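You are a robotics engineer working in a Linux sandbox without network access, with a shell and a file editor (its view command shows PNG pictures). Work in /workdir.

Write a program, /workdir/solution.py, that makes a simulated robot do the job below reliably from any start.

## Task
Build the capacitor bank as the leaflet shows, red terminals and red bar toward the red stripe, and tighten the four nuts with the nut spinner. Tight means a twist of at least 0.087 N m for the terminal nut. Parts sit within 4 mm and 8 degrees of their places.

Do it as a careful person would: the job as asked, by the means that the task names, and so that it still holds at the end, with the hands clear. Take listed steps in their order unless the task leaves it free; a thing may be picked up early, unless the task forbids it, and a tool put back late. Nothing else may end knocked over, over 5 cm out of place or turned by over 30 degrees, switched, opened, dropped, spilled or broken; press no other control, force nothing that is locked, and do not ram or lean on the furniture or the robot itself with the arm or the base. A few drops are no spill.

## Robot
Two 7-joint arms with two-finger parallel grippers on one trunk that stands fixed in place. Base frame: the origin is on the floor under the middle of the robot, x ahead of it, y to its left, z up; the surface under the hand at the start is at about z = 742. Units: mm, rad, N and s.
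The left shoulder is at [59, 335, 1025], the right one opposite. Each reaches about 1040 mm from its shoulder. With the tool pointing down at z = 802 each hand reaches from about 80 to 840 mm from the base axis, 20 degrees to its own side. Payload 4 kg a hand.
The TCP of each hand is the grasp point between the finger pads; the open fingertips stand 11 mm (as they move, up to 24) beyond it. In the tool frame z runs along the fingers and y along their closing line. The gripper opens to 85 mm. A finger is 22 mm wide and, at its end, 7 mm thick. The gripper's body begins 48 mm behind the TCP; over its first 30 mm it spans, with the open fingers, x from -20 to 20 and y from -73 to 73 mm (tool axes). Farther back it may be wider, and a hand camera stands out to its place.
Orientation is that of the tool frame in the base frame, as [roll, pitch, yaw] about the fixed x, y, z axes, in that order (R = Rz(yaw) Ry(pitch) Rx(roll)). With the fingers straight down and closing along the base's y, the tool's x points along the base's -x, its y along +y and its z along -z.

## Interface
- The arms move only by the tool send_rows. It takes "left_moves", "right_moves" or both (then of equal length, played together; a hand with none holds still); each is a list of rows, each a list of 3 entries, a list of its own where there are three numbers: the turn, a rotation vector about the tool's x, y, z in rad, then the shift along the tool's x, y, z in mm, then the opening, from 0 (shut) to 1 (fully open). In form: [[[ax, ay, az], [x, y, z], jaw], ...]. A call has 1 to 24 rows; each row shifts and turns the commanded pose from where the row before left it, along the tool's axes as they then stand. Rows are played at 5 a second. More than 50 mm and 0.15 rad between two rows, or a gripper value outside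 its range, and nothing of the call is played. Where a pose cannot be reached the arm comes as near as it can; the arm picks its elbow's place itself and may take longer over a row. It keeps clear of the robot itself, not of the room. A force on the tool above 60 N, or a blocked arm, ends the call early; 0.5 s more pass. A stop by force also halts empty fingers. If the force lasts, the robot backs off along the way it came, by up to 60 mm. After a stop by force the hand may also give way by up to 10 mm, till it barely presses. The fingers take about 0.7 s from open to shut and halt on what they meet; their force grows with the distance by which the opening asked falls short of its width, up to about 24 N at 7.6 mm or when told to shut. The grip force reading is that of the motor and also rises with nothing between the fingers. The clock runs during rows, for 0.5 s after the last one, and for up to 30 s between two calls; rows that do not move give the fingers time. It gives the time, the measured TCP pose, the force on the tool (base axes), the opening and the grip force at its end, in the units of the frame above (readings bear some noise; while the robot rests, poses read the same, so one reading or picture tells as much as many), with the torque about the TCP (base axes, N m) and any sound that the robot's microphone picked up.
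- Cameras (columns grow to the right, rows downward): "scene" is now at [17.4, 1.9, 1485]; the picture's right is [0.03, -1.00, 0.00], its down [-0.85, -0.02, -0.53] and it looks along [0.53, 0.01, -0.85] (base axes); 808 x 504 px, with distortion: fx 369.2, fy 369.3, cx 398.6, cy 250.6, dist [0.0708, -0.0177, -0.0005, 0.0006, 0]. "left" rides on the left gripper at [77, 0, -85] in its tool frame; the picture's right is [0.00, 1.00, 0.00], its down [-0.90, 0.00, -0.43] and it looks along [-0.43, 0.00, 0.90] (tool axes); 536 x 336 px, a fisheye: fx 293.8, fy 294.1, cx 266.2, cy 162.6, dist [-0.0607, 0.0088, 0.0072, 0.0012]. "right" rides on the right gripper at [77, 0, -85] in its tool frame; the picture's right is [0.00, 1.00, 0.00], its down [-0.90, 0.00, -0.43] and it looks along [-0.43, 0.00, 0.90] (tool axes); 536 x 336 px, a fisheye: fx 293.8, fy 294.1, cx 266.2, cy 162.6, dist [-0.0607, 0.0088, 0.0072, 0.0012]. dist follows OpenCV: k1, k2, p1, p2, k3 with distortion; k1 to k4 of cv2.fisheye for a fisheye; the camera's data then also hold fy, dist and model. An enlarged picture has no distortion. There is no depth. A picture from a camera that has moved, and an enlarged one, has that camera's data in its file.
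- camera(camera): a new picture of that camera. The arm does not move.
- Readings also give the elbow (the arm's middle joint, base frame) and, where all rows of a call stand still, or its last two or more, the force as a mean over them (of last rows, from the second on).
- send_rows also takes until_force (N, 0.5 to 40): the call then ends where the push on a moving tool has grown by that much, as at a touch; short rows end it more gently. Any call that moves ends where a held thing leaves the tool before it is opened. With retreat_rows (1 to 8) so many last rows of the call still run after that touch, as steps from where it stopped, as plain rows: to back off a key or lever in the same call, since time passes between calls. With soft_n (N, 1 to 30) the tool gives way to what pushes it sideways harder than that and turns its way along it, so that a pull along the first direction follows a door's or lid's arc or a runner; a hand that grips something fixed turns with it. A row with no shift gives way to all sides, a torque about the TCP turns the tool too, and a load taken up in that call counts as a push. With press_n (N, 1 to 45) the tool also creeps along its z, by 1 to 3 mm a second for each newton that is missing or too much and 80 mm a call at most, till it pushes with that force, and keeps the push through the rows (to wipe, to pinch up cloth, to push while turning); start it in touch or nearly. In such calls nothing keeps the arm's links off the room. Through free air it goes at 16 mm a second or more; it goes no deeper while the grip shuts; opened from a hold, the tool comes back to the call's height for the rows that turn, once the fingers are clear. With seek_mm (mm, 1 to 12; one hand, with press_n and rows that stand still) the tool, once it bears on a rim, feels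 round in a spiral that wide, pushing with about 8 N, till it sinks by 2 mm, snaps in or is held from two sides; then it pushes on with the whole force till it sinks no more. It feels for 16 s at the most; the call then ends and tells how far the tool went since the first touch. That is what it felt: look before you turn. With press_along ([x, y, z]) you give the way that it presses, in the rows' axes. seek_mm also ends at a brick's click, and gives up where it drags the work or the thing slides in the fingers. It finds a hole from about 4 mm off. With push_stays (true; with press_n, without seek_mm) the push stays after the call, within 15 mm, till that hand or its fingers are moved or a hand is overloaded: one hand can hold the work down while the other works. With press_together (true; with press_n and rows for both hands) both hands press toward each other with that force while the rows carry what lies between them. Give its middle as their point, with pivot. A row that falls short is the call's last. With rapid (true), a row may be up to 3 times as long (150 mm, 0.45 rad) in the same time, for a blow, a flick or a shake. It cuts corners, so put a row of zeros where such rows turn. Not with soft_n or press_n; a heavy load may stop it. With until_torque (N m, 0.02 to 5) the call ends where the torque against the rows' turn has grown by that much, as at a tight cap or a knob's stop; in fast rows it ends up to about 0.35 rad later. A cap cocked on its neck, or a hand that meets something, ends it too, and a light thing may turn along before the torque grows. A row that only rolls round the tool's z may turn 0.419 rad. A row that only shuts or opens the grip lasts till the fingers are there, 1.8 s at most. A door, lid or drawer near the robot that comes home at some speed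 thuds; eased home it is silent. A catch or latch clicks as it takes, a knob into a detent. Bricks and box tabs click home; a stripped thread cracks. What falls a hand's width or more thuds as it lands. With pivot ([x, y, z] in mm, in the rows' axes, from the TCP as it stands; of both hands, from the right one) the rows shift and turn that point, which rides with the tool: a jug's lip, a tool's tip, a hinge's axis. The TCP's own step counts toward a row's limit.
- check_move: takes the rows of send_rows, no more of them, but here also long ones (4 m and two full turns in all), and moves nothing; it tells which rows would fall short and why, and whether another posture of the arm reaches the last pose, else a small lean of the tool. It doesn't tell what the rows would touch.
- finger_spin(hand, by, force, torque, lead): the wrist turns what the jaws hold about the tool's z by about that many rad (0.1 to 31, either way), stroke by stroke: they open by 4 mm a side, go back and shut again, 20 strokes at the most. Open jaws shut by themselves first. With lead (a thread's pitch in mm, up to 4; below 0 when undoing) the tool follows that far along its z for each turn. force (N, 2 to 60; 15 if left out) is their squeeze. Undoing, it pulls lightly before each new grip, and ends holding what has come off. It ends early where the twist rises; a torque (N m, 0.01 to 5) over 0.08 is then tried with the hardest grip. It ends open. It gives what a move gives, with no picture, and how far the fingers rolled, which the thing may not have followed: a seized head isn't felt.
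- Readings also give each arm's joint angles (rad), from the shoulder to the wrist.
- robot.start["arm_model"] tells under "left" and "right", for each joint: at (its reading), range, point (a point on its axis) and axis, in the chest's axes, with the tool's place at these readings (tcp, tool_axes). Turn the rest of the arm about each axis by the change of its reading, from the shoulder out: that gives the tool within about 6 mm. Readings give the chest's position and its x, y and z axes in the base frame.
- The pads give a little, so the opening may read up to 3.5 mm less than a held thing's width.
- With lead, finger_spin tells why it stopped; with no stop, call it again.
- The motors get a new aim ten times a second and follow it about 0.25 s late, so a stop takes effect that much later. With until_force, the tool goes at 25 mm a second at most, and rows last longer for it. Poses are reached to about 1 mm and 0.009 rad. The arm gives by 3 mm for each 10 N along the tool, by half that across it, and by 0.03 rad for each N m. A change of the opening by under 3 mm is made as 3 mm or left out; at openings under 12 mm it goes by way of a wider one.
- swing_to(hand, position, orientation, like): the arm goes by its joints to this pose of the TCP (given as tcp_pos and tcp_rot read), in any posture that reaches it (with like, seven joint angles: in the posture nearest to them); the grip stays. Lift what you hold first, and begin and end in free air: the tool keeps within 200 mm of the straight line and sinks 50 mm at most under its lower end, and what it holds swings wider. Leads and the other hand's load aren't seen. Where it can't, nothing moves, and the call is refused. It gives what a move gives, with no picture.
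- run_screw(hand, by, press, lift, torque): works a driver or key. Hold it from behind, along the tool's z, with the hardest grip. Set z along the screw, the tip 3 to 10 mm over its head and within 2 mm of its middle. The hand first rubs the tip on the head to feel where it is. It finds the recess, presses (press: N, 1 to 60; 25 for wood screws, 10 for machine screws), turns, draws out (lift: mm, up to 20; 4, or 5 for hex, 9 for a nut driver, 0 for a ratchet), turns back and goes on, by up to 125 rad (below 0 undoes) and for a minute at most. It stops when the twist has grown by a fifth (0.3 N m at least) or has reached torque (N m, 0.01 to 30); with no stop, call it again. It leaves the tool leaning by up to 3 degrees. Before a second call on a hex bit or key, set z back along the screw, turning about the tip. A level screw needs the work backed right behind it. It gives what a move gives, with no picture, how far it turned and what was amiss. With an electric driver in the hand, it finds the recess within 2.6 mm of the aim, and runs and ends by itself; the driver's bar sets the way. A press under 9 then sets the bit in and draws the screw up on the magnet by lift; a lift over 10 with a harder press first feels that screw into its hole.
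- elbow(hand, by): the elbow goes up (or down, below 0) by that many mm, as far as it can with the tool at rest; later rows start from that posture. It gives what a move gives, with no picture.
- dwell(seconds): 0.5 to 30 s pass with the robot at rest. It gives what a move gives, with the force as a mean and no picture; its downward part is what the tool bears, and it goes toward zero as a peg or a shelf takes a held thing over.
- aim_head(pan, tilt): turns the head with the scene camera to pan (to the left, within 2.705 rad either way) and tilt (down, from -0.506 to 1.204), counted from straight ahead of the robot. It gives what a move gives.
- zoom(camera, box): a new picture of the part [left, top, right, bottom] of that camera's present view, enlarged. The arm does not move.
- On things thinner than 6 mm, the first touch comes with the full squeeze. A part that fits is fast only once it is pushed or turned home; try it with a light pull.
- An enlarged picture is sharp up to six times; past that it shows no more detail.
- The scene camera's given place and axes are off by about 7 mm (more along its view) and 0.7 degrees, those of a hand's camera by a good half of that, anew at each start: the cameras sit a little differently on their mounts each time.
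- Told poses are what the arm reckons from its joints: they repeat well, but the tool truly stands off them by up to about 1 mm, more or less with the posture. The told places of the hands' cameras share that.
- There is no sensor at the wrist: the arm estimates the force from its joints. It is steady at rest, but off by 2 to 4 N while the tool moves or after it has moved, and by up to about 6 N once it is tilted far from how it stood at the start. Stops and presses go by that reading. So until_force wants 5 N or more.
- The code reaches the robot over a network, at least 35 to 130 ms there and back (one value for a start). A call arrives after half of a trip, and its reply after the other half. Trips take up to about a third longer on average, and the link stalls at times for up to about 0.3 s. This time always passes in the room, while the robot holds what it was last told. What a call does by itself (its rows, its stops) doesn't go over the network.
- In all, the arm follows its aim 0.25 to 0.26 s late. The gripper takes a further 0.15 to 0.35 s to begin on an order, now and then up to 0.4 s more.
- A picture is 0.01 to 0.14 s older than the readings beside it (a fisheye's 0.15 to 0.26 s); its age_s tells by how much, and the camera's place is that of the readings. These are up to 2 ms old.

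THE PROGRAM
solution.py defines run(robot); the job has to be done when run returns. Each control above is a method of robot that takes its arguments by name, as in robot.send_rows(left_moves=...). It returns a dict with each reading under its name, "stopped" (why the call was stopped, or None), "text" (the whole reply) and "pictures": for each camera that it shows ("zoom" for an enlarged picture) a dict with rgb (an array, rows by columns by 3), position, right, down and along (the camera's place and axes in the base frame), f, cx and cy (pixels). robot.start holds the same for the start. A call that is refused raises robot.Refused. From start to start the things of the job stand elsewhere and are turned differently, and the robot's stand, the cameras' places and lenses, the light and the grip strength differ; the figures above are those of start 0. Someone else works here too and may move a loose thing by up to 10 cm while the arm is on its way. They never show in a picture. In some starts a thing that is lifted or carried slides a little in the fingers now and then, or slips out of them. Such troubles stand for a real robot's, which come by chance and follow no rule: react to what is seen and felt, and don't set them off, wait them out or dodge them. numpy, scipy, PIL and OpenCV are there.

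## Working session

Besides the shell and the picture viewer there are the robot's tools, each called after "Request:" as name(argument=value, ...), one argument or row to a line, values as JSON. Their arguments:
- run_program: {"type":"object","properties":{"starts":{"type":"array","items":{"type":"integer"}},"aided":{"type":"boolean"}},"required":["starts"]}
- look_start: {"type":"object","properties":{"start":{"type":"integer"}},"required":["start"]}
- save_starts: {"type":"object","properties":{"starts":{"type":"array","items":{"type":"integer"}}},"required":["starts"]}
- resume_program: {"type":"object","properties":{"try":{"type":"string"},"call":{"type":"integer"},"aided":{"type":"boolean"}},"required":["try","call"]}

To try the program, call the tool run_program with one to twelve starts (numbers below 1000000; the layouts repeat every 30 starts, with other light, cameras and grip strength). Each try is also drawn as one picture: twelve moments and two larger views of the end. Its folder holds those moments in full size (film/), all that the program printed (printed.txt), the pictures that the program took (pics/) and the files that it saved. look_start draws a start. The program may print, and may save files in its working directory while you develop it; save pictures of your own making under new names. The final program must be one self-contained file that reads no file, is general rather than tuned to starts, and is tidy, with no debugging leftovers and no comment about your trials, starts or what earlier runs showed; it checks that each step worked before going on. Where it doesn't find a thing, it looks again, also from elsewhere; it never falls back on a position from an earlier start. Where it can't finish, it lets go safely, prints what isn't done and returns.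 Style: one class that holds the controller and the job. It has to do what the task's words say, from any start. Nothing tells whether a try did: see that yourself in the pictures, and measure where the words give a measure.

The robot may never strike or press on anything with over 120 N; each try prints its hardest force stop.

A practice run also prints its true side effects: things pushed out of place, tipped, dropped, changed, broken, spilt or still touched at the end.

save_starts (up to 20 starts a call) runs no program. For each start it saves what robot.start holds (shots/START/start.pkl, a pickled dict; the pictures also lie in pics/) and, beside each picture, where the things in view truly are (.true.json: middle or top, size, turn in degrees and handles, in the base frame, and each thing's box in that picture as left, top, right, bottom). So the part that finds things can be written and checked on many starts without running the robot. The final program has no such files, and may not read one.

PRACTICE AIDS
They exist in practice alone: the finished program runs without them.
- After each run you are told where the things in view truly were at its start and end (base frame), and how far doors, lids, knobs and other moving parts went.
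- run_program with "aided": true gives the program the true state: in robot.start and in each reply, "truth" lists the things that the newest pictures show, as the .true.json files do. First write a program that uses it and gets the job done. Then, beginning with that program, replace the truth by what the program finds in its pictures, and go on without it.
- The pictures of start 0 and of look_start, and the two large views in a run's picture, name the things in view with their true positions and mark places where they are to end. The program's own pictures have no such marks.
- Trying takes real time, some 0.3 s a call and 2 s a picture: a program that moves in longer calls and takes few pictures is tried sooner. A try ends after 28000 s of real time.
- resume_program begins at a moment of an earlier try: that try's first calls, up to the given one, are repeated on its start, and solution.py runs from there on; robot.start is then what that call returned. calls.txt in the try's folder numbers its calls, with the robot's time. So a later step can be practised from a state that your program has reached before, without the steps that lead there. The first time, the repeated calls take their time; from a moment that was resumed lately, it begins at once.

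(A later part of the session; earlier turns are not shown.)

```bash
cd /workdir && sed -n 800,1200p src/main.py
```

```text
    def hover(self, hand, position, back=0.0):
        """Takes the hand over position; that many mm back from it, its camera looks down more steeply."""
        self.use(hand)
        roll = 0.0 if back else np.clip(roll_of(hand, self.tool(hand)), -2.5, 2.5)
        self.travel(hand, above(hand, position, CRUISE, roll) @ frame((-back, 0, 0)))

    # Pictures

    def zoom(self, camera, box):
        """An enlarged picture with its camera's frame. A hand's camera is placed from the TCP, which reads truer."""
        picture = self.robot.zoom(camera=camera, box=[float(edge) for edge in box])["pictures"]["zoom"]
        axes = np.column_stack([picture["right"], picture["down"], picture["along"]])
        pose = frame(picture["position"], Rotation.from_matrix(axes).as_rotvec())
        if camera in HANDS:
            pose[:3, 3] = self.tool(camera)[:3, 3] + pose[:3, :3] @ MOUNT[:3, :3].T @ MOUNT[:3, 3]
        rgb = self.balanced(camera, picture["rgb"].astype(np.float32))
        return {"rgb": rgb, "smooth": cv2.GaussianBlur(rgb, (0, 0), 0.8), "maps": colour_maps(rgb), "f": picture["f"],
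                "centre": (picture["cx"], picture["cy"]), "camera": pose @ self.correction.get(camera, np.eye(4)),
                "gripper": [(self.tool(hand), gripper_solids(self.width(hand))[4 * (hand == camera):]) for hand in HANDS]}

    def balanced(self, camera, rgb):
        """The picture without its colour cast, judged by the mat where enough of it shows."""
        red, green, blue = cv2.split(rgb)
        mat = (red < 0.7 * green) & (abs(blue - 1.05 * green) < 0.2 * green) & (green > 30)
        if mat.mean() > 0.15 or camera not in self.gain:
            self.gain[camera] = MAT / np.median(rgb[mat] if mat.any() else rgb.reshape(-1, 3), axis=0)
        return rgb * self.gain[camera]

    def look(self, hand, point, radius):
        """An enlarged picture of the hand's camera that holds everything within radius of point."""
        self.call("dwell", seconds=0.5)
        lens = self.lens[hand]
        seen = place(inv(self.tool(hand) @ MOUNT @ self.correction.get(hand, np.eye(4))), point)
        angle = np.arctan2(norm(seen[:2]), seen[2])
        bent = angle * (1 + lens["dist"][0] * angle ** 2)
        middle = seen[:2] / max(norm(seen[:2]), 1e-6) * bent * lens["f"] + (lens["cx"], lens["cy"])
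        size = np.array(lens["rgb"].shape[1::-1])
        half = np.clip(lens["f"] * np.arctan2(radius, norm(seen)), 55, 0.45 * size.min())
        middle = np.clip(middle, half, size - half)
        return self.zoom(hand, np.r_[middle - half, middle + half])

    # Finding things

    def kind(self, name):
        return "fallen " * (name in self.fallen) + kind_of(name)

    def obstacles(self, *but):
        return [(pose, SOLIDS[self.kind(name)]) for name, pose in self.things.items() if name not in but]

    def vacant(self, pose, *but):
        """Whether none of the noted things stands in that place."""
        return all(clearance(pose[:3, 3] + (0, 0, 3), *obstacle) > 2 for obstacle in self.obstacles(*but))

    def note(self, name, pose):
        """Notes where a thing stands. What is mounted goes with the plate, and a twin cannot be in the same place."""
        for other in list(self.things):
            if name == "plate" and other in self.mounted:
                self.things[other] = pose @ inv(self.things[name]) @ self.things[other]
            elif {name, other} == set(CAPACITORS) and other not in self.mounted and apart(pose, self.things[other]) < 30:
                del self.things[other]
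        self.things[name] = pose
        self.fallen.discard(name)

    def glimpses(self, name):
        """The places where the head's last picture shows something like that thing."""
        return [pose for score, pose in search(self.overview, kind_of(name), (200, -460), (860, 400), TABLE, 4) if score > 0.45]

    def survey(self, *but):
        """Looks over the mat with the head's camera and notes roughly where the loose things lie."""
        for hand in HANDS:
            self.park(hand)
        self.call("aim_head", pan=0.0, tilt=1.0)
        lens = self.lens["scene"]
        self.overview = self.zoom("scene", np.tile([lens["cx"], lens["cy"]], 2) + lens["f"] * np.array([-0.62, -0.45, 0.62, 0.33]))
        names = [name for name in LOOSE if name not in list(but) + self.mounted + [hold.name for hold in self.held.values()]]
        for name in names:
            self.things.pop(name, None)
        for name in names:
            for pose in [pose for pose in self.glimpses(name) if self.vacant(pose)][:1]:
                self.note(name, pose)

    def blockers(self, name, guess):
        """What may hide the named thing, if it is at guess: the bank's other parts and what the hands hold."""
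        shift = guess @ inv(self.things[name]) if name == "plate" and self.mounted else np.eye(4)
        return ([(shift @ self.things[other], SOLIDS[kind_of(other)]) for other in self.mounted if other != name]
                + [(self.tool(hand) @ hold.frame, SOLIDS[self.kind(hold.name)]) for hand, hold in self.held.items()])

    def measure(self, hand, name, guesses, view, slack):
        """Looks for a thing's edges within twice slack of each guess and notes the best fit; tells whether there was one."""
        kind = kind_of(name)
        turn = {"stud": 0, "nut": 0.27}.get(kind, slack / radius_of(kind))
        spread = np.array([slack, slack, 0 if hand in self.correction else 6, 0, 0, turn])
        found, best = None, 0.77 if kind in ("nut", "stud") else 0.65
        for guess in guesses:
            if best < 0.93:
                pose, agreement = locate([view], kind, guess, spread, spread, flat(*guess[:3, 3], yaw_of(guess)), self.blockers(name, guess))
                if agreement > best:
                    found, best = pose, agreement
        if found is not None:
            self.note(name, found)
        return found is not None

    def inspect(self, hand, name, guess=None):
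        """Takes a close picture of a thing, at guess or where it is noted, and measures it."""
        kind, guess = kind_of(name), self.things[name] if guess is None else guess
        return self.measure(hand, name, [guess], self.look(hand, middle_of(kind, guess), radius_of(kind) + 12), 2.5)

    def candidates(self, hand, view, name, kind, position, span):
        """Scores and places, within span of position, that look like a thing of that kind and are not taken; the best first.

        A nut may lie on the holder as well as on the mat.
        """
        small, found = "nut" in kind, []
        ignored = [name] if small or "fallen" in kind else [other for other in self.things if name == "plate" or other not in self.mounted]
        for height in (0, HOLDER_TOP)[:1 + small]:
            for score, pose in search(view, kind, position[:2] - span, position[:2] + span, self.level[hand] + height, 3 + 7 * small, 2 - small):
                rests = not height or not self.vacant(lifted(pose, -5), name)
                if score > (0.75 if small else 0.6) and rests and self.vacant(pose, *ignored):
                    found.append((score, pose))
        return sorted(found, key=lambda entry: -entry[0])

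    def recognise(self, hand, name, view, places):
        """Measures an upright thing at one of these places. By their colours alone, a bar's two ends look alike."""
        turns = (0, np.pi) if name in BARS else (0,)
        return self.measure(hand, name, [pose @ flat(0, 0, 0, turn) for pose in places for turn in turns], view, 4)

    def examine(self, hand, name, position):
        """Looks closely from above at what may be the named thing, upright or fallen over; tells whether it is."""
        kind = kind_of(name)
        self.hover(hand, position, 40)
        view = self.look(hand, position, 2 * radius_of(kind) + 20)
        upright, fallen = (self.candidates(hand, view, name, each, position, radius_of(kind)) for each in (kind, "fallen " + kind))
        if self.recognise(hand, name, view, [pose for _, pose in upright]):
            return True
        if fallen and fallen[0][0] > max([0.72] + [score for score, _ in upright]):
            self.note(name, fallen[0][1])
            self.fallen.add(name)
            return True
        return False

    def sight(self, hand, name, position):
        """Looks with the hand's camera for a loose thing at or near position; tells whether it was found."""
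        kind = kind_of(name)
        self.hover(hand, position)
        view = self.look(hand, np.r_[position[:2], TABLE], 200)
        doubtful = self.candidates(hand, view, name, kind, position, 125)
        if kind != "nut":
            noted = [self.things[name]] if name in self.things else []
            if self.recognise(hand, name, view, noted + [pose for _, pose in doubtful]):
                return hand in self.correction or self.calibrate(hand, name)
            doubtful = []
        if "fallen " + kind in PATCHES:
            doubtful += self.candidates(hand, view, name, "fallen " + kind, position, 125)
        return any(self.examine(hand, name, pose[:3, 3]) for _, pose in doubtful[:4])

    def calibrate(self, hand, name):
        """Finds how the hand's camera sits on its mount by looking at one thing from several poses."""
        pose = self.things[name]
        first = np.copysign(1.6, roll_of(hand, self.tool(hand)))
        views = []
        for roll, height, tilts in ((first, 1000, [0]), (0, CRUISE, [0.35, -0.35]), (-first, 890, [0])):
            station = above(hand, pose[:3, 3], height, roll)
            self.travel(hand, station)
            for tilt in tilts:
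                self.move(hand, station @ frame(turn=(tilt, 0, 0)))
                views.append(self.look(hand, pose[:3, 3], radius_of(name) + 25))
            self.move(hand, station)
        pose, agreement, change = fit(views, name, pose, (10, 10, 10, 0, 0, 0.05), pose, spans=(14, 10, 7, 4, 2, 1, 0.7, 0.7),
                                      camera_spread=(5, 5, 5, 0.01, 0.01, 0.01))
        if agreement < 0.8:
            raise RuntimeError(f"the {name} was not seen alike from all sides")
        self.correction[hand], self.level[hand] = change, pose[2, 3]
        self.note(name, pose)
        return True

    @staticmethod
    def nearer_hand(position, hands=HANDS):
        return min(hands, key=lambda hand: bearing(hand, position)[0] - 250 * (hand == "left"))

    def finds_on_peg(self, name):
        """Looks for a nut on the holder's pegs."""
        self.find("holder")
        holder = self.things["holder"]
        hand = min(HANDS, key=lambda each: self.tool(each)[2, 3])
        pegs = np.roll(PEGS, -sum(kind_of(other) == "nut" for other in self.mounted))
        return any(self.inspect(hand, name, holder @ flat(x, 0, PEG_TOP)) for x in pegs)

    def find(self, name, hands=HANDS):
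        """Locates a loose thing: where it was last seen, else where it belongs or the head sees it, else all over the mat."""
        def seen_near(positions):
            return any(self.sight(self.nearer_hand(position, hands), name, position) for position in positions)

        last = self.things[name][:3, 3] if name in self.things else None
        if last is not None and seen_near([last]):
            return
        if name != "plate":
            self.things.pop(name, None)
        if kind_of(name) == "nut":
            if self.finds_on_peg(name):
                return
            hints = [self.things[other] for other in ("holder", "plate")]
        else:
            self.survey(name)
            hints = self.glimpses(name)
        sweep = grid(np.arange(280, 701, 140), np.arange(300, -261, -140), [TABLE])
        middle = sweep.mean(axis=0) if last is None else last
        if not seen_near([pose[:3, 3] for pose in hints] + sorted(sweep, key=lambda position: norm(position - middle))):
            raise RuntimeError(f"the {name} is nowhere to be seen")

    # Handling things

    def room(self, name, tool, opening):
        """How much room the gripper has, in that pose, to all but the named thing and what lies under its fingertips."""
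        points = place(tool, solid_points(gripper_solids(opening)))
        lowest = points[:, 2].min()
        return min([100] + [clearance(points, pose, [solid for solid in solids if pose[2, 3] + solid[5] > lowest]).min()
                            for pose, solids in self.obstacles(name)])

    def plan(self, name, pose, ways):
        """The merit of the best of these ways of taking a thing from that pose, and that way, if any is possible."""
        options = [(-np.inf, None)]
        for hand, grasp, goal in ways:
            taking = pose @ grasp.frame
            ease = min(ease_of(hand, taking), ease_of(hand, goal), 0.6)
            if ease > 0:
                ease = min(ease, self.room(name, taking, grasp.opening) / 15, self.room(name, taking, grasp.width) / 15,
                           self.room(name, goal, grasp.width + 7) + 2)
            if ease > 0:
                drawbacks = grasp.drawback + 0.2 * self.misses[name, hand, id(grasp)] + 0.2 * (hand == "right")
                options.append((ease - drawbacks - 0.02 * abs(roll_of(hand, taking) - roll_of(hand, goal)), Way(hand, grasp, goal)))
        return max(options, key=lambda option: option[0])

    def free_places(self, name, righted=True):
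        """The freest poses on the bare mat, within reach of both hands, in which the thing can be left."""
        kind = self.kind(name)
        attitude = RIGHTED[kind] if righted and kind in RIGHTED else lying(kind)
        outline = place(attitude, solid_points(SOLIDS[kind])) * (1, 1, 0)
        spots = [spot for spot in grid(np.arange(300, 601, 30), np.arange(-180, 151, 30), [TABLE])
                 if max(bearing(hand, spot)[0] for hand in HANDS) < reach(CRUISE) - 20]
        poses = [flat(*spot, yaw) for spot in spots for yaw in np.arange(8) * np.pi / 4]
        points = np.array([place(pose, outline) for pose in poses])
        room = np.min([clearance(points + (0, 0, 2), *obstacle).min(axis=1) for obstacle in self.obstacles(name)], axis=0)
        freedom = np.minimum(room, 60) * sample(self.overview["maps"]["mat"], project(self.overview, points)).mean(axis=1) ** 4
        return [poses[index] @ attitude for index in np.argsort(-freedom)[:64] if freedom[index] > 3]

    def pick(self, name, way):
        """Takes a thing that has just been found."""
        hand, grasp, _ = way
        over = 40 if name in self.fallen else top_of(kind_of(name)) - place(grasp.frame, (0, 0, fingertip(grasp.width)))[2] + 8
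        self.use(hand)
        self.opening[hand] = grasp.opening
        self.misses[name, hand, id(grasp)] += 1
        self.travel(hand, self.things[name] @ grasp.frame)
        self.move(hand, backed(self.things[name] @ grasp.frame, over + 20))
        if name not in self.fallen and not self.inspect(hand, name):
            raise RuntimeError(f"the {name} is not where it was")
        goal = self.things[name] @ grasp.frame
        self.settle(hand, backed(goal, over))
        if self.approach(hand, goal) > 2:
            raise RuntimeError(f"the fingers met something on their way to the {name}")
        self.settle(hand, goal)
        if not grasp.width / 3 < self.grip(hand, 0) < grasp.width + 2.5:
            raise RuntimeError(f"the fingers did not get hold of the {name}")
        self.misses[name, hand, id(grasp)] -= 1
        if name == "spinner" and self.spinner_home is None:
            self.spinner_home = self.things[name]
        if self.kind(name) == "fallen nut":
            grasp = EDGE_GRASPS[self.width(hand) < 7.5]
        del self.things[name]
        self.held[hand] = Hold(name, inv(grasp.frame), min(self.width(hand), grasp.width))
        self.move(hand, lifted(self.tool(hand), over + 10), 15)
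        self.check_hold(hand)

    def check_hold(self, hand):
        """Measures how the held thing sits in the fingers, and returns its frame in the tool's frame."""
        hold, tool = self.held[hand], self.tool(hand)
        if hold.name in self.fallen:
            return hold.frame
        kind, guess = kind_of(hold.name), tool @ hold.frame
        views = [self.look(hand, middle_of(kind, guess), radius_of(kind) + 12)]
        spreads = (1.0, 0.7, 1.0, 0.005, 0.01, 0.02), (1.5, 0.5, 4, 0.005, 0.01 if kind == "spinner" else 0.06, 0.015)
        if self.drives(hand):
            views.append(self.look(hand, place(guess, (120, 0, 0)), 28))
            spreads = (0.3, 0.5, 0, 0.008, 0.02, 0.004), (1, 0.5, 0, 0.015, 0.04, 0.004)
        pose, agreement = locate(views, kind, guess, *spreads, tool @ frame((0, 0, 12)))
        if agreement > 0.55:
            self.held[hand] = hold._replace(frame=inv(tool) @ pose)
        return self.held[hand].frame

    def release(self, hand, wider):
        """Opens the fingers that much wider than what they held, which is then noted on the table below."""
        name, held_frame, width = self.held.pop(hand)
        pose = self.tool(hand) @ held_frame
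        self.note(name, flat(*pose[:2, 3], self.level[hand], yaw_of(pose)) @ lying(kind_of(name)))
        self.grip(hand, width + wider)

    def let_go(self, hand, wider):
        self.release(hand, wider)
        self.move(hand, backed(self.tool(hand), 45), 15)

    def put_down(self, hand, pose):
        """Sets the held thing on the mat in that pose."""
        self.travel(hand, pose @ inv(self.held[hand].frame))
        self.move(hand, lifted(pose @ inv(self.held[hand].frame), 30))
        goal = pose @ inv(self.check_hold(hand))
        self.move(hand, lifted(goal, 8), 15)
        self.approach(hand, lifted(goal, -6), 6, 2)
        self.let_go(hand, 14)

    def lay_aside(self, hand):
        """Sets what the hand holds on a free part of the mat."""
        name, held_frame, width = self.held[hand]

        def ease(pose):
            return min(ease_of(hand, pose @ inv(held_frame)), self.room(name, pose @ inv(held_frame), width + 14) / 15)

        self.survey(name, "holder")
        places = [pose for pose in self.free_places(name) if ease(pose) > 0]
        if not places:
            raise RuntimeError(f"there is no room for the {name}")
        self.put_down(hand, max(places, key=ease))

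    def relocate(self, name, ways):
        """Sets a thing that has fallen over, or lies awkwardly, down where one of these ways can begin."""
        self.survey(name, "holder")
        kind = self.kind(name)
        for grasps in (GRASPS, MAKESHIFT_GRASPS):
            rights, options = name in self.fallen and grasps is GRASPS, [(-np.inf, None, None)]
            for pose in self.free_places(name, rights):
                merit, way = self.plan(name, self.things[name], ways_to(kind, [pose], grasps))
                if way and not rights:
                    merit += self.plan(name, pose, ways_to(kind, [pose]) if name in self.fallen else ways)[0]
                options.append((merit, way, pose))
            _, way, pose = max(options, key=lambda option: option[0])
            if way:
                self.pick(name, way)
                return self.lay_aside(way.hand) if kind == "fallen nut" else self.put_down(way.hand, pose)
        raise RuntimeError(f"neither hand can get at the {name}")

    def fetch(self, name, ways):
        """Gets a thing into a hand for the best of these ways, and returns that way."""
        for _ in range(5):
            self.find(name)
            way = name not in self.fallen and self.plan(name, self.things[name], ways)[1]
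            if way:
                self.pick(name, way)
                return way
            self.relocate(name, ways)
        raise RuntimeError(f"the {name} will not stand within reach")

    # Building the bank

    def seats(self, name):
        """The poses in which a part sits rightly in the bank."""
        plate = self.things["plate"]
        if name in CAPACITORS:
            return [plate @ flat(RINGS[CAPACITORS.index(name)], 0, PLATE_TOP)]
        height = plate[2, 3] + PLATE_TOP
        if name == "barrier":
            first, second = (self.things[capacitor][:2, 3] for capacitor in CAPACITORS)
            yaw = np.arctan2(*(second - first)[::-1])
            return [flat(*(first + second) / 2, height + CAN_TOP, yaw + turn) for turn in (0, np.pi)]
        barrier = self.things["barrier"]
        yaw = yaw_of(barrier) + np.pi * (np.cos(yaw_of(barrier) - yaw_of(plate)) < 0) + np.pi * BARS.index(name)
        return [flat(*barrier[:2, 3], height + COLLAR_TOP, yaw) @ flat(0, ROWS[0], 0)]

    def stud(self, nut):
        """The frame on the tip of the stud that a nut belongs on."""
        plate = self.things["plate"]
        return flat(*self.things["barrier"][:2, 3], plate[2, 3], yaw_of(plate)) @ flat(*STUDS[nut], PLATE_TOP + STUD_TOP)

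    def sees(self, hand, goal, names):
        """Measures the named things of the bank from over goal, a little aside so that what is held does not hide them."""
        stations = [goal @ frame(shift) for shift in ((-70, 0, 0), (-50, 70, 0), (-50, -70, 0), (0, 80, 0), (0, -80, 0))]
        missing = list(names)
        for station in sorted(stations, key=lambda pose: bearing(hand, pose[:3, 3])[0] > reach(self.cruise(hand))):
            self.travel(hand, station)
            missing = [name for name in missing if not self.inspect(hand, name)]
            if not missing:
                return True
        return False

    def aim(self, hand, goal, names):
        if not self.sees(hand, goal, names):
            raise RuntimeError(f"the {' or the '.join(names)} is not seen in its place")

    def confirm(self, hand, name, seat):
        """Looks whether a part that was let go of here sits in its seat; if so, it counts as mounted."""
        last_seen, self.things[name] = self.things[name], seat
        if not (self.inspect(hand, name) or self.sees(hand, self.tool(hand), [name])):
            self.things[name] = last_seen
        elif apart(seat, self.things[name]) < 3.5 and (name in STUDS or abs(yaw_of(inv(seat) @ self.things[name])) < np.radians(7.5)):
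            self.mounted.append(name)
        return name in self.mounted

    def already_in(self, name, seat):
        """Whether a part that slipped out over the bank has come down in its seat."""
        if name not in self.things or apart(self.things[name], seat) > 20:
            return False
        hand = self.nearer_hand(seat[:3, 3])
        self.hover(hand, seat[:3, 3], 60)
```

```bash
cd /workdir && sed -n 1200,1570p src/main.py
```

```text
        self.hover(hand, seat[:3, 3], 60)
        return self.confirm(hand, name, seat)

    def insert(self, hand, seat):
        """Lowers the held part into its seat."""
        name = self.held[hand].name
        entry = SEATING[kind_of(name)][0]
        self.travel(hand, seat @ inv(self.held[hand].frame))
        for _ in range(3):
            self.move(hand, lifted(seat @ inv(self.held[hand].frame), entry + 18), 25)
            goal = seat @ inv(self.check_hold(hand))
            self.settle(hand, lifted(goal, entry + 2.5))
            if self.approach(hand, lifted(goal, -3)) > 5.5:
                self.play(hand, [self.tool(hand)] * 3, press_n=8, seek_mm=3)
            if self.tool(hand)[2, 3] - goal[2, 3] < 2.5:
                return
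        self.move(hand, lifted(self.tool(hand), entry + 18), 10)
        raise RuntimeError(f"the {name} would not go into its place")

    def install(self, name):
        """Takes a part from the mat and sets it into the bank."""
        kind = kind_of(name)
        if self.already_in(name, self.seats(name)[0]):
            return
        hand, grasp, goal = self.fetch(name, ways_to(kind, self.seats(name)))
        self.aim(hand, goal, {"capacitor": ["plate"], "barrier": CAPACITORS}.get(kind, ["barrier"]))
        seat = min(self.seats(name), key=lambda pose: norm(turn_of(inv(goal) @ pose @ grasp.frame)))
        self.insert(hand, seat)
        self.let_go(hand, SEATING[kind][1])
        if not self.confirm(hand, name, seat):
            raise RuntimeError(f"the {name} does not sit in its place")

    def turn(self, hand, tip, by, step, wobble=0.0, **options):
        """Turns the hand clockwise about tip from where it stands, step rad a row; tip spirals out by wobble and in again."""
        parts = np.linspace(0, 1, 3 + int(abs(by) / step))[1:]
        shifts = wobble * np.sin(np.pi * parts) * np.array([np.cos(3.6 * by * parts), np.sin(3.6 * by * parts), 0 * parts])
        return self.play(hand, [self.tool(hand) @ frame(tip + shift, (0, 0, by * part)) @ frame(-tip)
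                                for part, shift in zip(parts, shifts.T)], **options)

    def turn_from(self, hand, start):
        """How far the hand has turned clockwise since start."""
        return (yaw_of(start) - yaw_of(self.tool(hand)) + 0.4) % (2 * np.pi) - 0.4

    def nut_ways(self, nut):
        """The ways of holding a nut midway through half a turn on its stud, the fingers' short side toward the next stud."""
        stud, ways = self.stud(nut), []
        for hand in HANDS:
            outward = wrap(yaw_of(stud) + np.copysign(np.pi / 2, STUDS[nut][1]) - bearing(hand, stud[:3, 3])[1])
            roll, aside = (outward, -NUT_ASIDE) if abs(outward) < np.pi / 2 else (wrap(outward + np.pi), NUT_ASIDE)
            ways += [Way(hand, grasp, rolled(hand, stud[:3, 3], roll, inv(grasp.frame)[:3, 3]))
                     for grasp in GRASPS["nut"] if np.isclose(inv(grasp.frame)[0, 3], aside)]
        return ways

    def start_nut(self, nut):
        """Takes a nut, sets it on its stud and gives it its first two half turns with the fingers."""
        if self.already_in(nut, lifted(self.stud(nut), -1)):
            return
        if self.held:
            self.lay_spinner_back()
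        hand, _, goal = self.fetch(nut, self.nut_ways(nut))
        first, last = np.clip(roll_of(hand, goal) + np.array([np.pi, -np.pi]) / 2, -2.9, 2.9)
        self.things["stud"] = self.stud(nut)
        self.aim(hand, rolled(hand, goal[:3, 3], first, np.zeros(3)), ["stud"])
        stud = self.things.pop("stud")
        start = rolled(hand, stud[:3, 3], first, self.held[hand].frame[:3, 3])
        self.travel(hand, start)
        self.move(hand, lifted(start, 25))
        tip = self.check_hold(hand)[:3, 3]
        start = rolled(hand, stud[:3, 3], first, tip)
        self.settle(hand, lifted(start, 3))
        self.approach(hand, lifted(start, -4), 5)
        self.play(hand, [lifted(start, self.tool(hand)[2, 3] - start[2, 3])] * 3, press_n=5)
        self.turn(hand, tip, first - last, 0.24, press_n=5, until_torque=0.25)
        again = lifted(start, self.tool(hand)[2, 3] - start[2, 3])
        self.release(hand, 5)
        self.move(hand, lifted(self.tool(hand), 9))
        self.turn(hand, tip, -self.turn_from(hand, start), 0.38)
        self.settle(hand, lifted(again, 7))
        if self.approach(hand, again, 6) < 2 and self.grip(hand, 0) > 8:
            self.turn(hand, tip, first - last, 0.24, press_n=5, until_torque=0.25)
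        self.grip(hand, 15)
        self.move(hand, lifted(self.tool(hand), 30), 15)
        if not self.confirm(hand, nut, lifted(stud, -1)):
            raise RuntimeError(f"the {nut} is not on its stud")

    def straighten(self, name):
        """Turns a capacitor back in its ring, since turning its nuts drags it clockwise.

        Before the tightening it is set a little the other way; after it only the play of the whole bank is left.
        """
        target, near_enough, most = np.radians((0, 4, 3) if self.tight else (3, 2, 12))
        nuts = [nut for row in ROWS for nut in STUDS if STUDS[nut] == (RINGS[CAPACITORS.index(name)], row)]
        grasps = [downward(0, 0, 62 + fingertip(50), yaw) for yaw in (0, np.pi)]
        hand, grasp = max(((hand, grasp) for hand in HANDS for grasp in grasps),
                          key=lambda option: ease_of(option[0], self.seats(name)[0] @ option[1]) + 0.1 * (option[0] == "left"))
        self.use(hand)
        self.opening[hand] = 64
        for tries_left in (2, 1, 0):
            self.aim(hand, self.seats(name)[0] @ grasp, ["plate"] + nuts)
            plate, first, second = self.things["plate"], *(self.things[nut][:2, 3] for nut in nuts)
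            twist = wrap(np.arctan2(*(second - first)[::-1]) - np.pi / 2 - yaw_of(plate))
            if abs(twist - target) < near_enough or (not tries_left and abs(twist) < np.radians(7.5)):
                return
            if tries_left:
                middle = flat(*(first + second) / 2, plate[2, 3] + PLATE_TOP, yaw_of(plate))
                before, after = (middle @ flat(0, 0, 0, half * np.clip(twist - target, -most, most)) @ grasp for half in (0.5, -0.5))
                self.travel(hand, before)
                self.settle(hand, lifted(before, 45))
                if self.approach(hand, before) < 2:
                    self.settle(hand, before)
                    self.grip(hand, 0)
                    self.play(hand, between(self.tool(hand), after, 5, 0.03))
                    self.grip(hand, 64)
                self.move(hand, lifted(self.tool(hand), 55), 15)
        raise RuntimeError(f"the {name} stands turned in its ring")

    # The nut spinner: one hand, the server, picks it up by its collar; the other, the driver, takes its handle from behind.

    def drives(self, hand):
        return hand in self.held and self.held[hand].name == "spinner" and self.held[hand].frame[2, 0] > 0.7

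    def serving_pose(self, server, back=0.0):
        """The server's level pose while the spinner, socket down and beside the bank, changes hands; or that many mm behind it."""
        y = -80 if self.things["plate"][1, 3] > -25 else 30
        return backed(downward(410, y, TABLE + 288, SIDE[server] * np.radians(100)) @ frame(turn=(0, -np.pi / 2, 0)), back)

    def waiting_pose(self, server):
        """The server's downward pose before and after that, clear of the driver."""
        return self.serving_pose(server, 250) @ frame(turn=(0, np.pi / 2, 0))

    def hand_over(self, taker, grasp, goal):
        """Shuts the taker's fingers on the spinner at goal; only if they have it, the other hand lets go and draws back."""
        giver = other_hand(taker)
        if self.approach(taker, goal) > 5:
            raise RuntimeError("the fingers met something on their way to the spinner")
        self.settle(taker, goal)
        if abs(self.grip(taker, 0) - grasp.width) > 4:
            raise RuntimeError("the spinner did not change hands")
        self.held[taker] = Hold(self.held.pop(giver).name, inv(grasp.frame), self.width(taker))
        self.grip(giver, grasp.opening)
        self.move(giver, backed(self.tool(giver), 70), 20)

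    def take_spinner(self):
        """Gets the spinner into the driver's hand, and returns that hand."""
        for hand in filter(self.drives, HANDS):
            return hand
        distance = {hand: bearing(hand, self.things["plate"][:3, 3])[0] for hand in HANDS}
        driver = "left" if distance["left"] < max(590, distance["right"]) else "right"
        server = other_hand(driver)
        self.fetch("spinner", [Way(server, GRASPS["spinner"][0], self.waiting_pose(server))])
        self.travel(server, self.waiting_pose(server))
        self.move(server, self.serving_pose(server))
        spinner = self.tool(server) @ self.check_hold(server)
        grasp = min(DRIVING_GRASPS, key=lambda option: abs(roll_of(driver, spinner @ option.frame)))
        self.opening[driver] = grasp.opening
        self.travel(driver, backed(spinner @ grasp.frame, 75))
        self.move(driver, backed(spinner @ grasp.frame, 75))
        self.hand_over(driver, grasp, spinner @ grasp.frame)
        self.move(server, self.waiting_pose(server))
        self.park(server)
        return driver

    def give_spinner_back(self, driver):
        """Hands the spinner back to the server, which lays it where it lay or, if it cannot reach there, aside."""
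        server, grasp = other_hand(driver), GRASPS["spinner"][0]
        spinner = self.serving_pose(server) @ inv(grasp.frame)
        self.use(driver)
        self.travel(driver, spinner @ inv(self.held[driver].frame))
        self.move(driver, spinner @ inv(self.check_hold(driver)))
        self.opening[server] = grasp.opening
        self.travel(server, self.waiting_pose(server))
        self.move(server, self.serving_pose(server, 70))
        self.hand_over(server, grasp, self.serving_pose(server))
        self.park(driver)
        self.move(server, self.waiting_pose(server))
        if ease_of(server, self.spinner_home @ grasp.frame) > 0:
            self.put_down(server, self.spinner_home)
        else:
            self.lay_aside(server)

    def lay_spinner_back(self):
        """Sees to it that the spinner lies where it lay."""
        for hand in filter(self.drives, HANDS):
            self.give_spinner_back(hand)
        for _ in range(3):
            self.find("spinner")
            miss = inv(self.spinner_home) @ self.things["spinner"]
            if norm(miss[:3, 3]) < 25 and abs(yaw_of(miss)) < 0.25:
                return
            self.put_down(self.fetch("spinner", ways_to("spinner", [self.spinner_home])).hand, self.spinner_home)
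        raise RuntimeError("the spinner is not back in its place")

    # Tightening

    def note_idle_twist(self, hand):
        self.idle_twists[hand].append(self.readings[hand + "_wrist_torque"][2])

    def twist(self, hand):
        """The twist on the spinner: its noisy reading less what that reads without a load."""
        return self.readings[hand + "_wrist_torque"][2] - np.mean(self.idle_twists[hand])

    def tip(self, hand):
        """The middle of the socket's rim in the tool's frame."""
        return place(self.held[hand].frame, SPINNER_TIP)

    def rim_height(self, hand):
        """How far the socket's rim is above the bars."""
        return place(self.tool(hand), self.tip(hand))[2] - self.things["plate"][2, 3] - BAR_TOP

    def lengthen(self, hand, by):
        """Notes that the spinner stands that much farther out of the hand."""
        self.held[hand] = self.held[hand]._replace(frame=frame((0, 0, by)) @ self.held[hand].frame)

    def feel_length(self, hand):
        """Sets the socket on the red bar's tab, to feel how far the spinner stands out; pictures do not show that well."""
        tab = place(self.seats("red bar")[0], TAB_TIP)
        self.travel(hand, rolled(hand, tab, WOUND_ROLL, self.tip(hand)))
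        self.check_hold(hand)
        goal = rolled(hand, tab, WOUND_ROLL, self.tip(hand))
        self.move(hand, lifted(goal, 18), 15)
        if self.approach(hand, lifted(goal, -15), 6, 3) < 1:
            raise RuntimeError("the socket did not meet the bar's tab")
        self.play(hand, [self.tool(hand)] * 4, press_n=PUSH)
        self.lengthen(hand, self.rim_height(hand) - TAB_TIP[2] + BAR_THICKNESS)

    def proves_tight(self, hand, start):
        """Turns on in small steps until the mean of the twist's readings is clearly high or low."""
        twists = []
        while len(twists) < 30 and self.turn_from(hand, start) < STROKE + 0.2:
            self.turn(hand, self.tip(hand), 0.04, 0.1, press_n=PUSH + 3)
            twists.append(self.twist(hand))
            if len(twists) >= 7 and np.mean(twists[-7:]) > TIGHT:
                return True
            if len(twists) >= 4 and np.mean(twists[-4:]) < 0.1:
                break
        return False

    def free_socket(self, hand):
        """Turns back under pressure, as the socket may wedge on a tight nut, until it can be lifted and set on the nut's top."""
        aside = frame((0, 3, 0))
        for turn in (-0.3, -0.15, -0.15, 0.3, -0.5):
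            self.turn(hand, self.tip(hand), turn, 0.1, press_n=PUSH)
            bottom = self.tool(hand)
            self.play(hand, between(bottom, lifted(bottom, 15), 4, 1) + [lifted(bottom, 15) @ aside])
            self.play(hand, [self.tool(hand)] * 6, press_n=PUSH / 2)
            if self.tool(hand)[2, 3] - bottom[2, 3] > NUT_HEIGHT / 2:
                return
            self.play(hand, [self.tool(hand) @ inv(aside)])

    def stroke(self, hand, nut, start):
        """Sets the socket on the nut and turns until the stroke ends or the nut is tight; tells whether it went over the nut.

        If the socket stands on the nut, it turns it by friction, and circles a little to find the flats.
        """
        self.approach(hand, lifted(start, -13), 5, 2)
        for _ in range(5):
            left, wobble = STROKE - self.turn_from(hand, start), 1.2 * (self.rim_height(hand) > NUT_HEIGHT / 2)
            if nut not in self.tight and left > 0.2:
                limit = float(np.clip(TIGHT + 0.04 - self.twist(hand), 0.1, 0.4))
                if self.turn(hand, self.tip(hand), left, 0.25, wobble, press_n=PUSH, until_torque=limit) and self.proves_tight(hand, start):
                    self.tight.append(nut)
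        engaged = self.rim_height(hand) < NUT_HEIGHT / 2
        self.lengthen(hand, min(self.rim_height(hand), 0))
        if nut in self.tight:
            self.free_socket(hand)
        elif engaged:
            self.turn(hand, self.tip(hand), -0.3, 0.1, press_n=PUSH)
        self.play(hand, between(self.tool(hand), lifted(self.tool(hand), 24 - self.rim_height(hand)), 5, 1))
        self.note_idle_twist(hand)
        return engaged

    def tighten(self, nut):
        """Runs a started nut down with the spinner until it is tight, looking at nut and socket again every few strokes."""
        if nut not in self.mounted:
            self.start_nut(nut)
        hand, missed = self.take_spinner(), 0
        self.use(hand)
        self.feel_length(hand)
        for _ in range(8):
            if not self.sees(hand, rolled(hand, self.things[nut][:3, 3], WOUND_ROLL, self.tip(hand)), [nut]):
                self.mounted.remove(nut)
                raise RuntimeError(f"the {nut} is not seen on its stud")
            self.check_hold(hand)
            start = rolled(hand, np.r_[self.things[nut][:2, 3], self.stud(nut)[2, 3] + 4], WOUND_ROLL, self.tip(hand))
            self.travel(hand, start)
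            for height in (15, 10, 6, 3):
                self.move(hand, lifted(start, height))
                self.note_idle_twist(hand)
            for _ in range(4):
                missed = 0 if self.stroke(hand, nut, start) else missed + 1
                if nut in self.tight:
                    return
                self.things[nut][2, 3] = max(self.things[nut][2, 3] - 0.75, self.things["plate"][2, 3] + BAR_TOP)
                self.turn(hand, self.tip(hand), -self.turn_from(hand, start), 0.38)
                self.move(hand, lifted(start, 1))
                self.note_idle_twist(hand)
                if missed > 1:
                    break
        self.give_spinner_back(hand)
        raise RuntimeError(f"the {nut} would not get tight")

    # The job

    def prepare(self):
        """Looks over the table, fits both hands' cameras to the empty plate, and the head's camera to theirs."""
        for hand in reversed(HANDS):
            self.find("plate", [hand])
        self.survey()
        position, camera = self.things["plate"][:3, 3], self.overview["camera"]
        score, glimpse = search(self.overview, "plate", position[:2] - 25, position[:2] + 25, position[2])[0]
        if score > 0.45:
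            self.correction["scene"] = inv(camera) @ frame(position - glimpse[:3, 3]) @ camera
            self.survey()

    def clear_hands(self):
        """Takes both hands aside, empty ones first, and has them lay down whatever they hold but the spinner's handle."""
        for hand in HANDS:
            if hand not in self.held and self.tool(hand)[2, 3] < PARKED - 10:
                if not self.opening[hand]:
                    self.grip(hand, self.width(hand) + 10)
                self.play(hand, between(self.tool(hand), backed(self.tool(hand), 70), 20, 0.13))
        for hand in sorted(HANDS, key=lambda each: (each in self.held, -self.tool(each)[2, 2])):
            if self.tool(hand)[2, 2] > -0.9 and self.tool(hand)[2, 3] > CRUISE + 40:
                self.move(hand, self.waiting_pose(hand))
            self.park(hand)
        for hand in HANDS:
            if hand in self.held and not self.drives(hand):
                self.lay_aside(hand)

    def finish(self):
        """Leaves both hands empty and clear of everything."""
        self.clear_hands()
        if self.held:
            self.lay_spinner_back()
        for hand in HANDS:
            self.park(hand)

    def attempt(self, trials, step, *arguments):
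        """Tries a step, beginning afresh after each trouble; tells whether it worked."""
        for trial in range(trials):
            try:
                if trial:
                    self.clear_hands()
                if trial and step not in (self.prepare, self.finish):
                    self.find("plate")
                step(*arguments)
                return True
            except (RuntimeError, self.robot.Refused) as trouble:
                print("Trouble:", trouble)
        return False

    def work(self):
        steps = [("finding the plate", 4, self.prepare)]
        steps += [(f"mounting the {name}", 8, self.install, name) for name in CAPACITORS + ("barrier",) + BARS]
        steps += [(f"starting {nut}", 8, self.start_nut, nut) for nut in STUDS]
        straightening = [(f"straightening the {name}", 2, self.straighten, name) for name in CAPACITORS]
        steps += straightening + [(f"tightening {nut}", 8, self.tighten, nut) for nut in STUDS]
        steps += [("laying the spinner back", 8, self.lay_spinner_back)] + straightening
        while steps and self.attempt(*steps[0][1:]):
            steps.pop(0)
        undone = [step[0] for step in steps] + ([] if self.attempt(4, self.finish) else ["clearing the hands"])
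        print("Not done: " + "; ".join(undone) if undone else "The bank is built and its four nuts are tight.")


def run(robot):
    Builder(robot).work()
```

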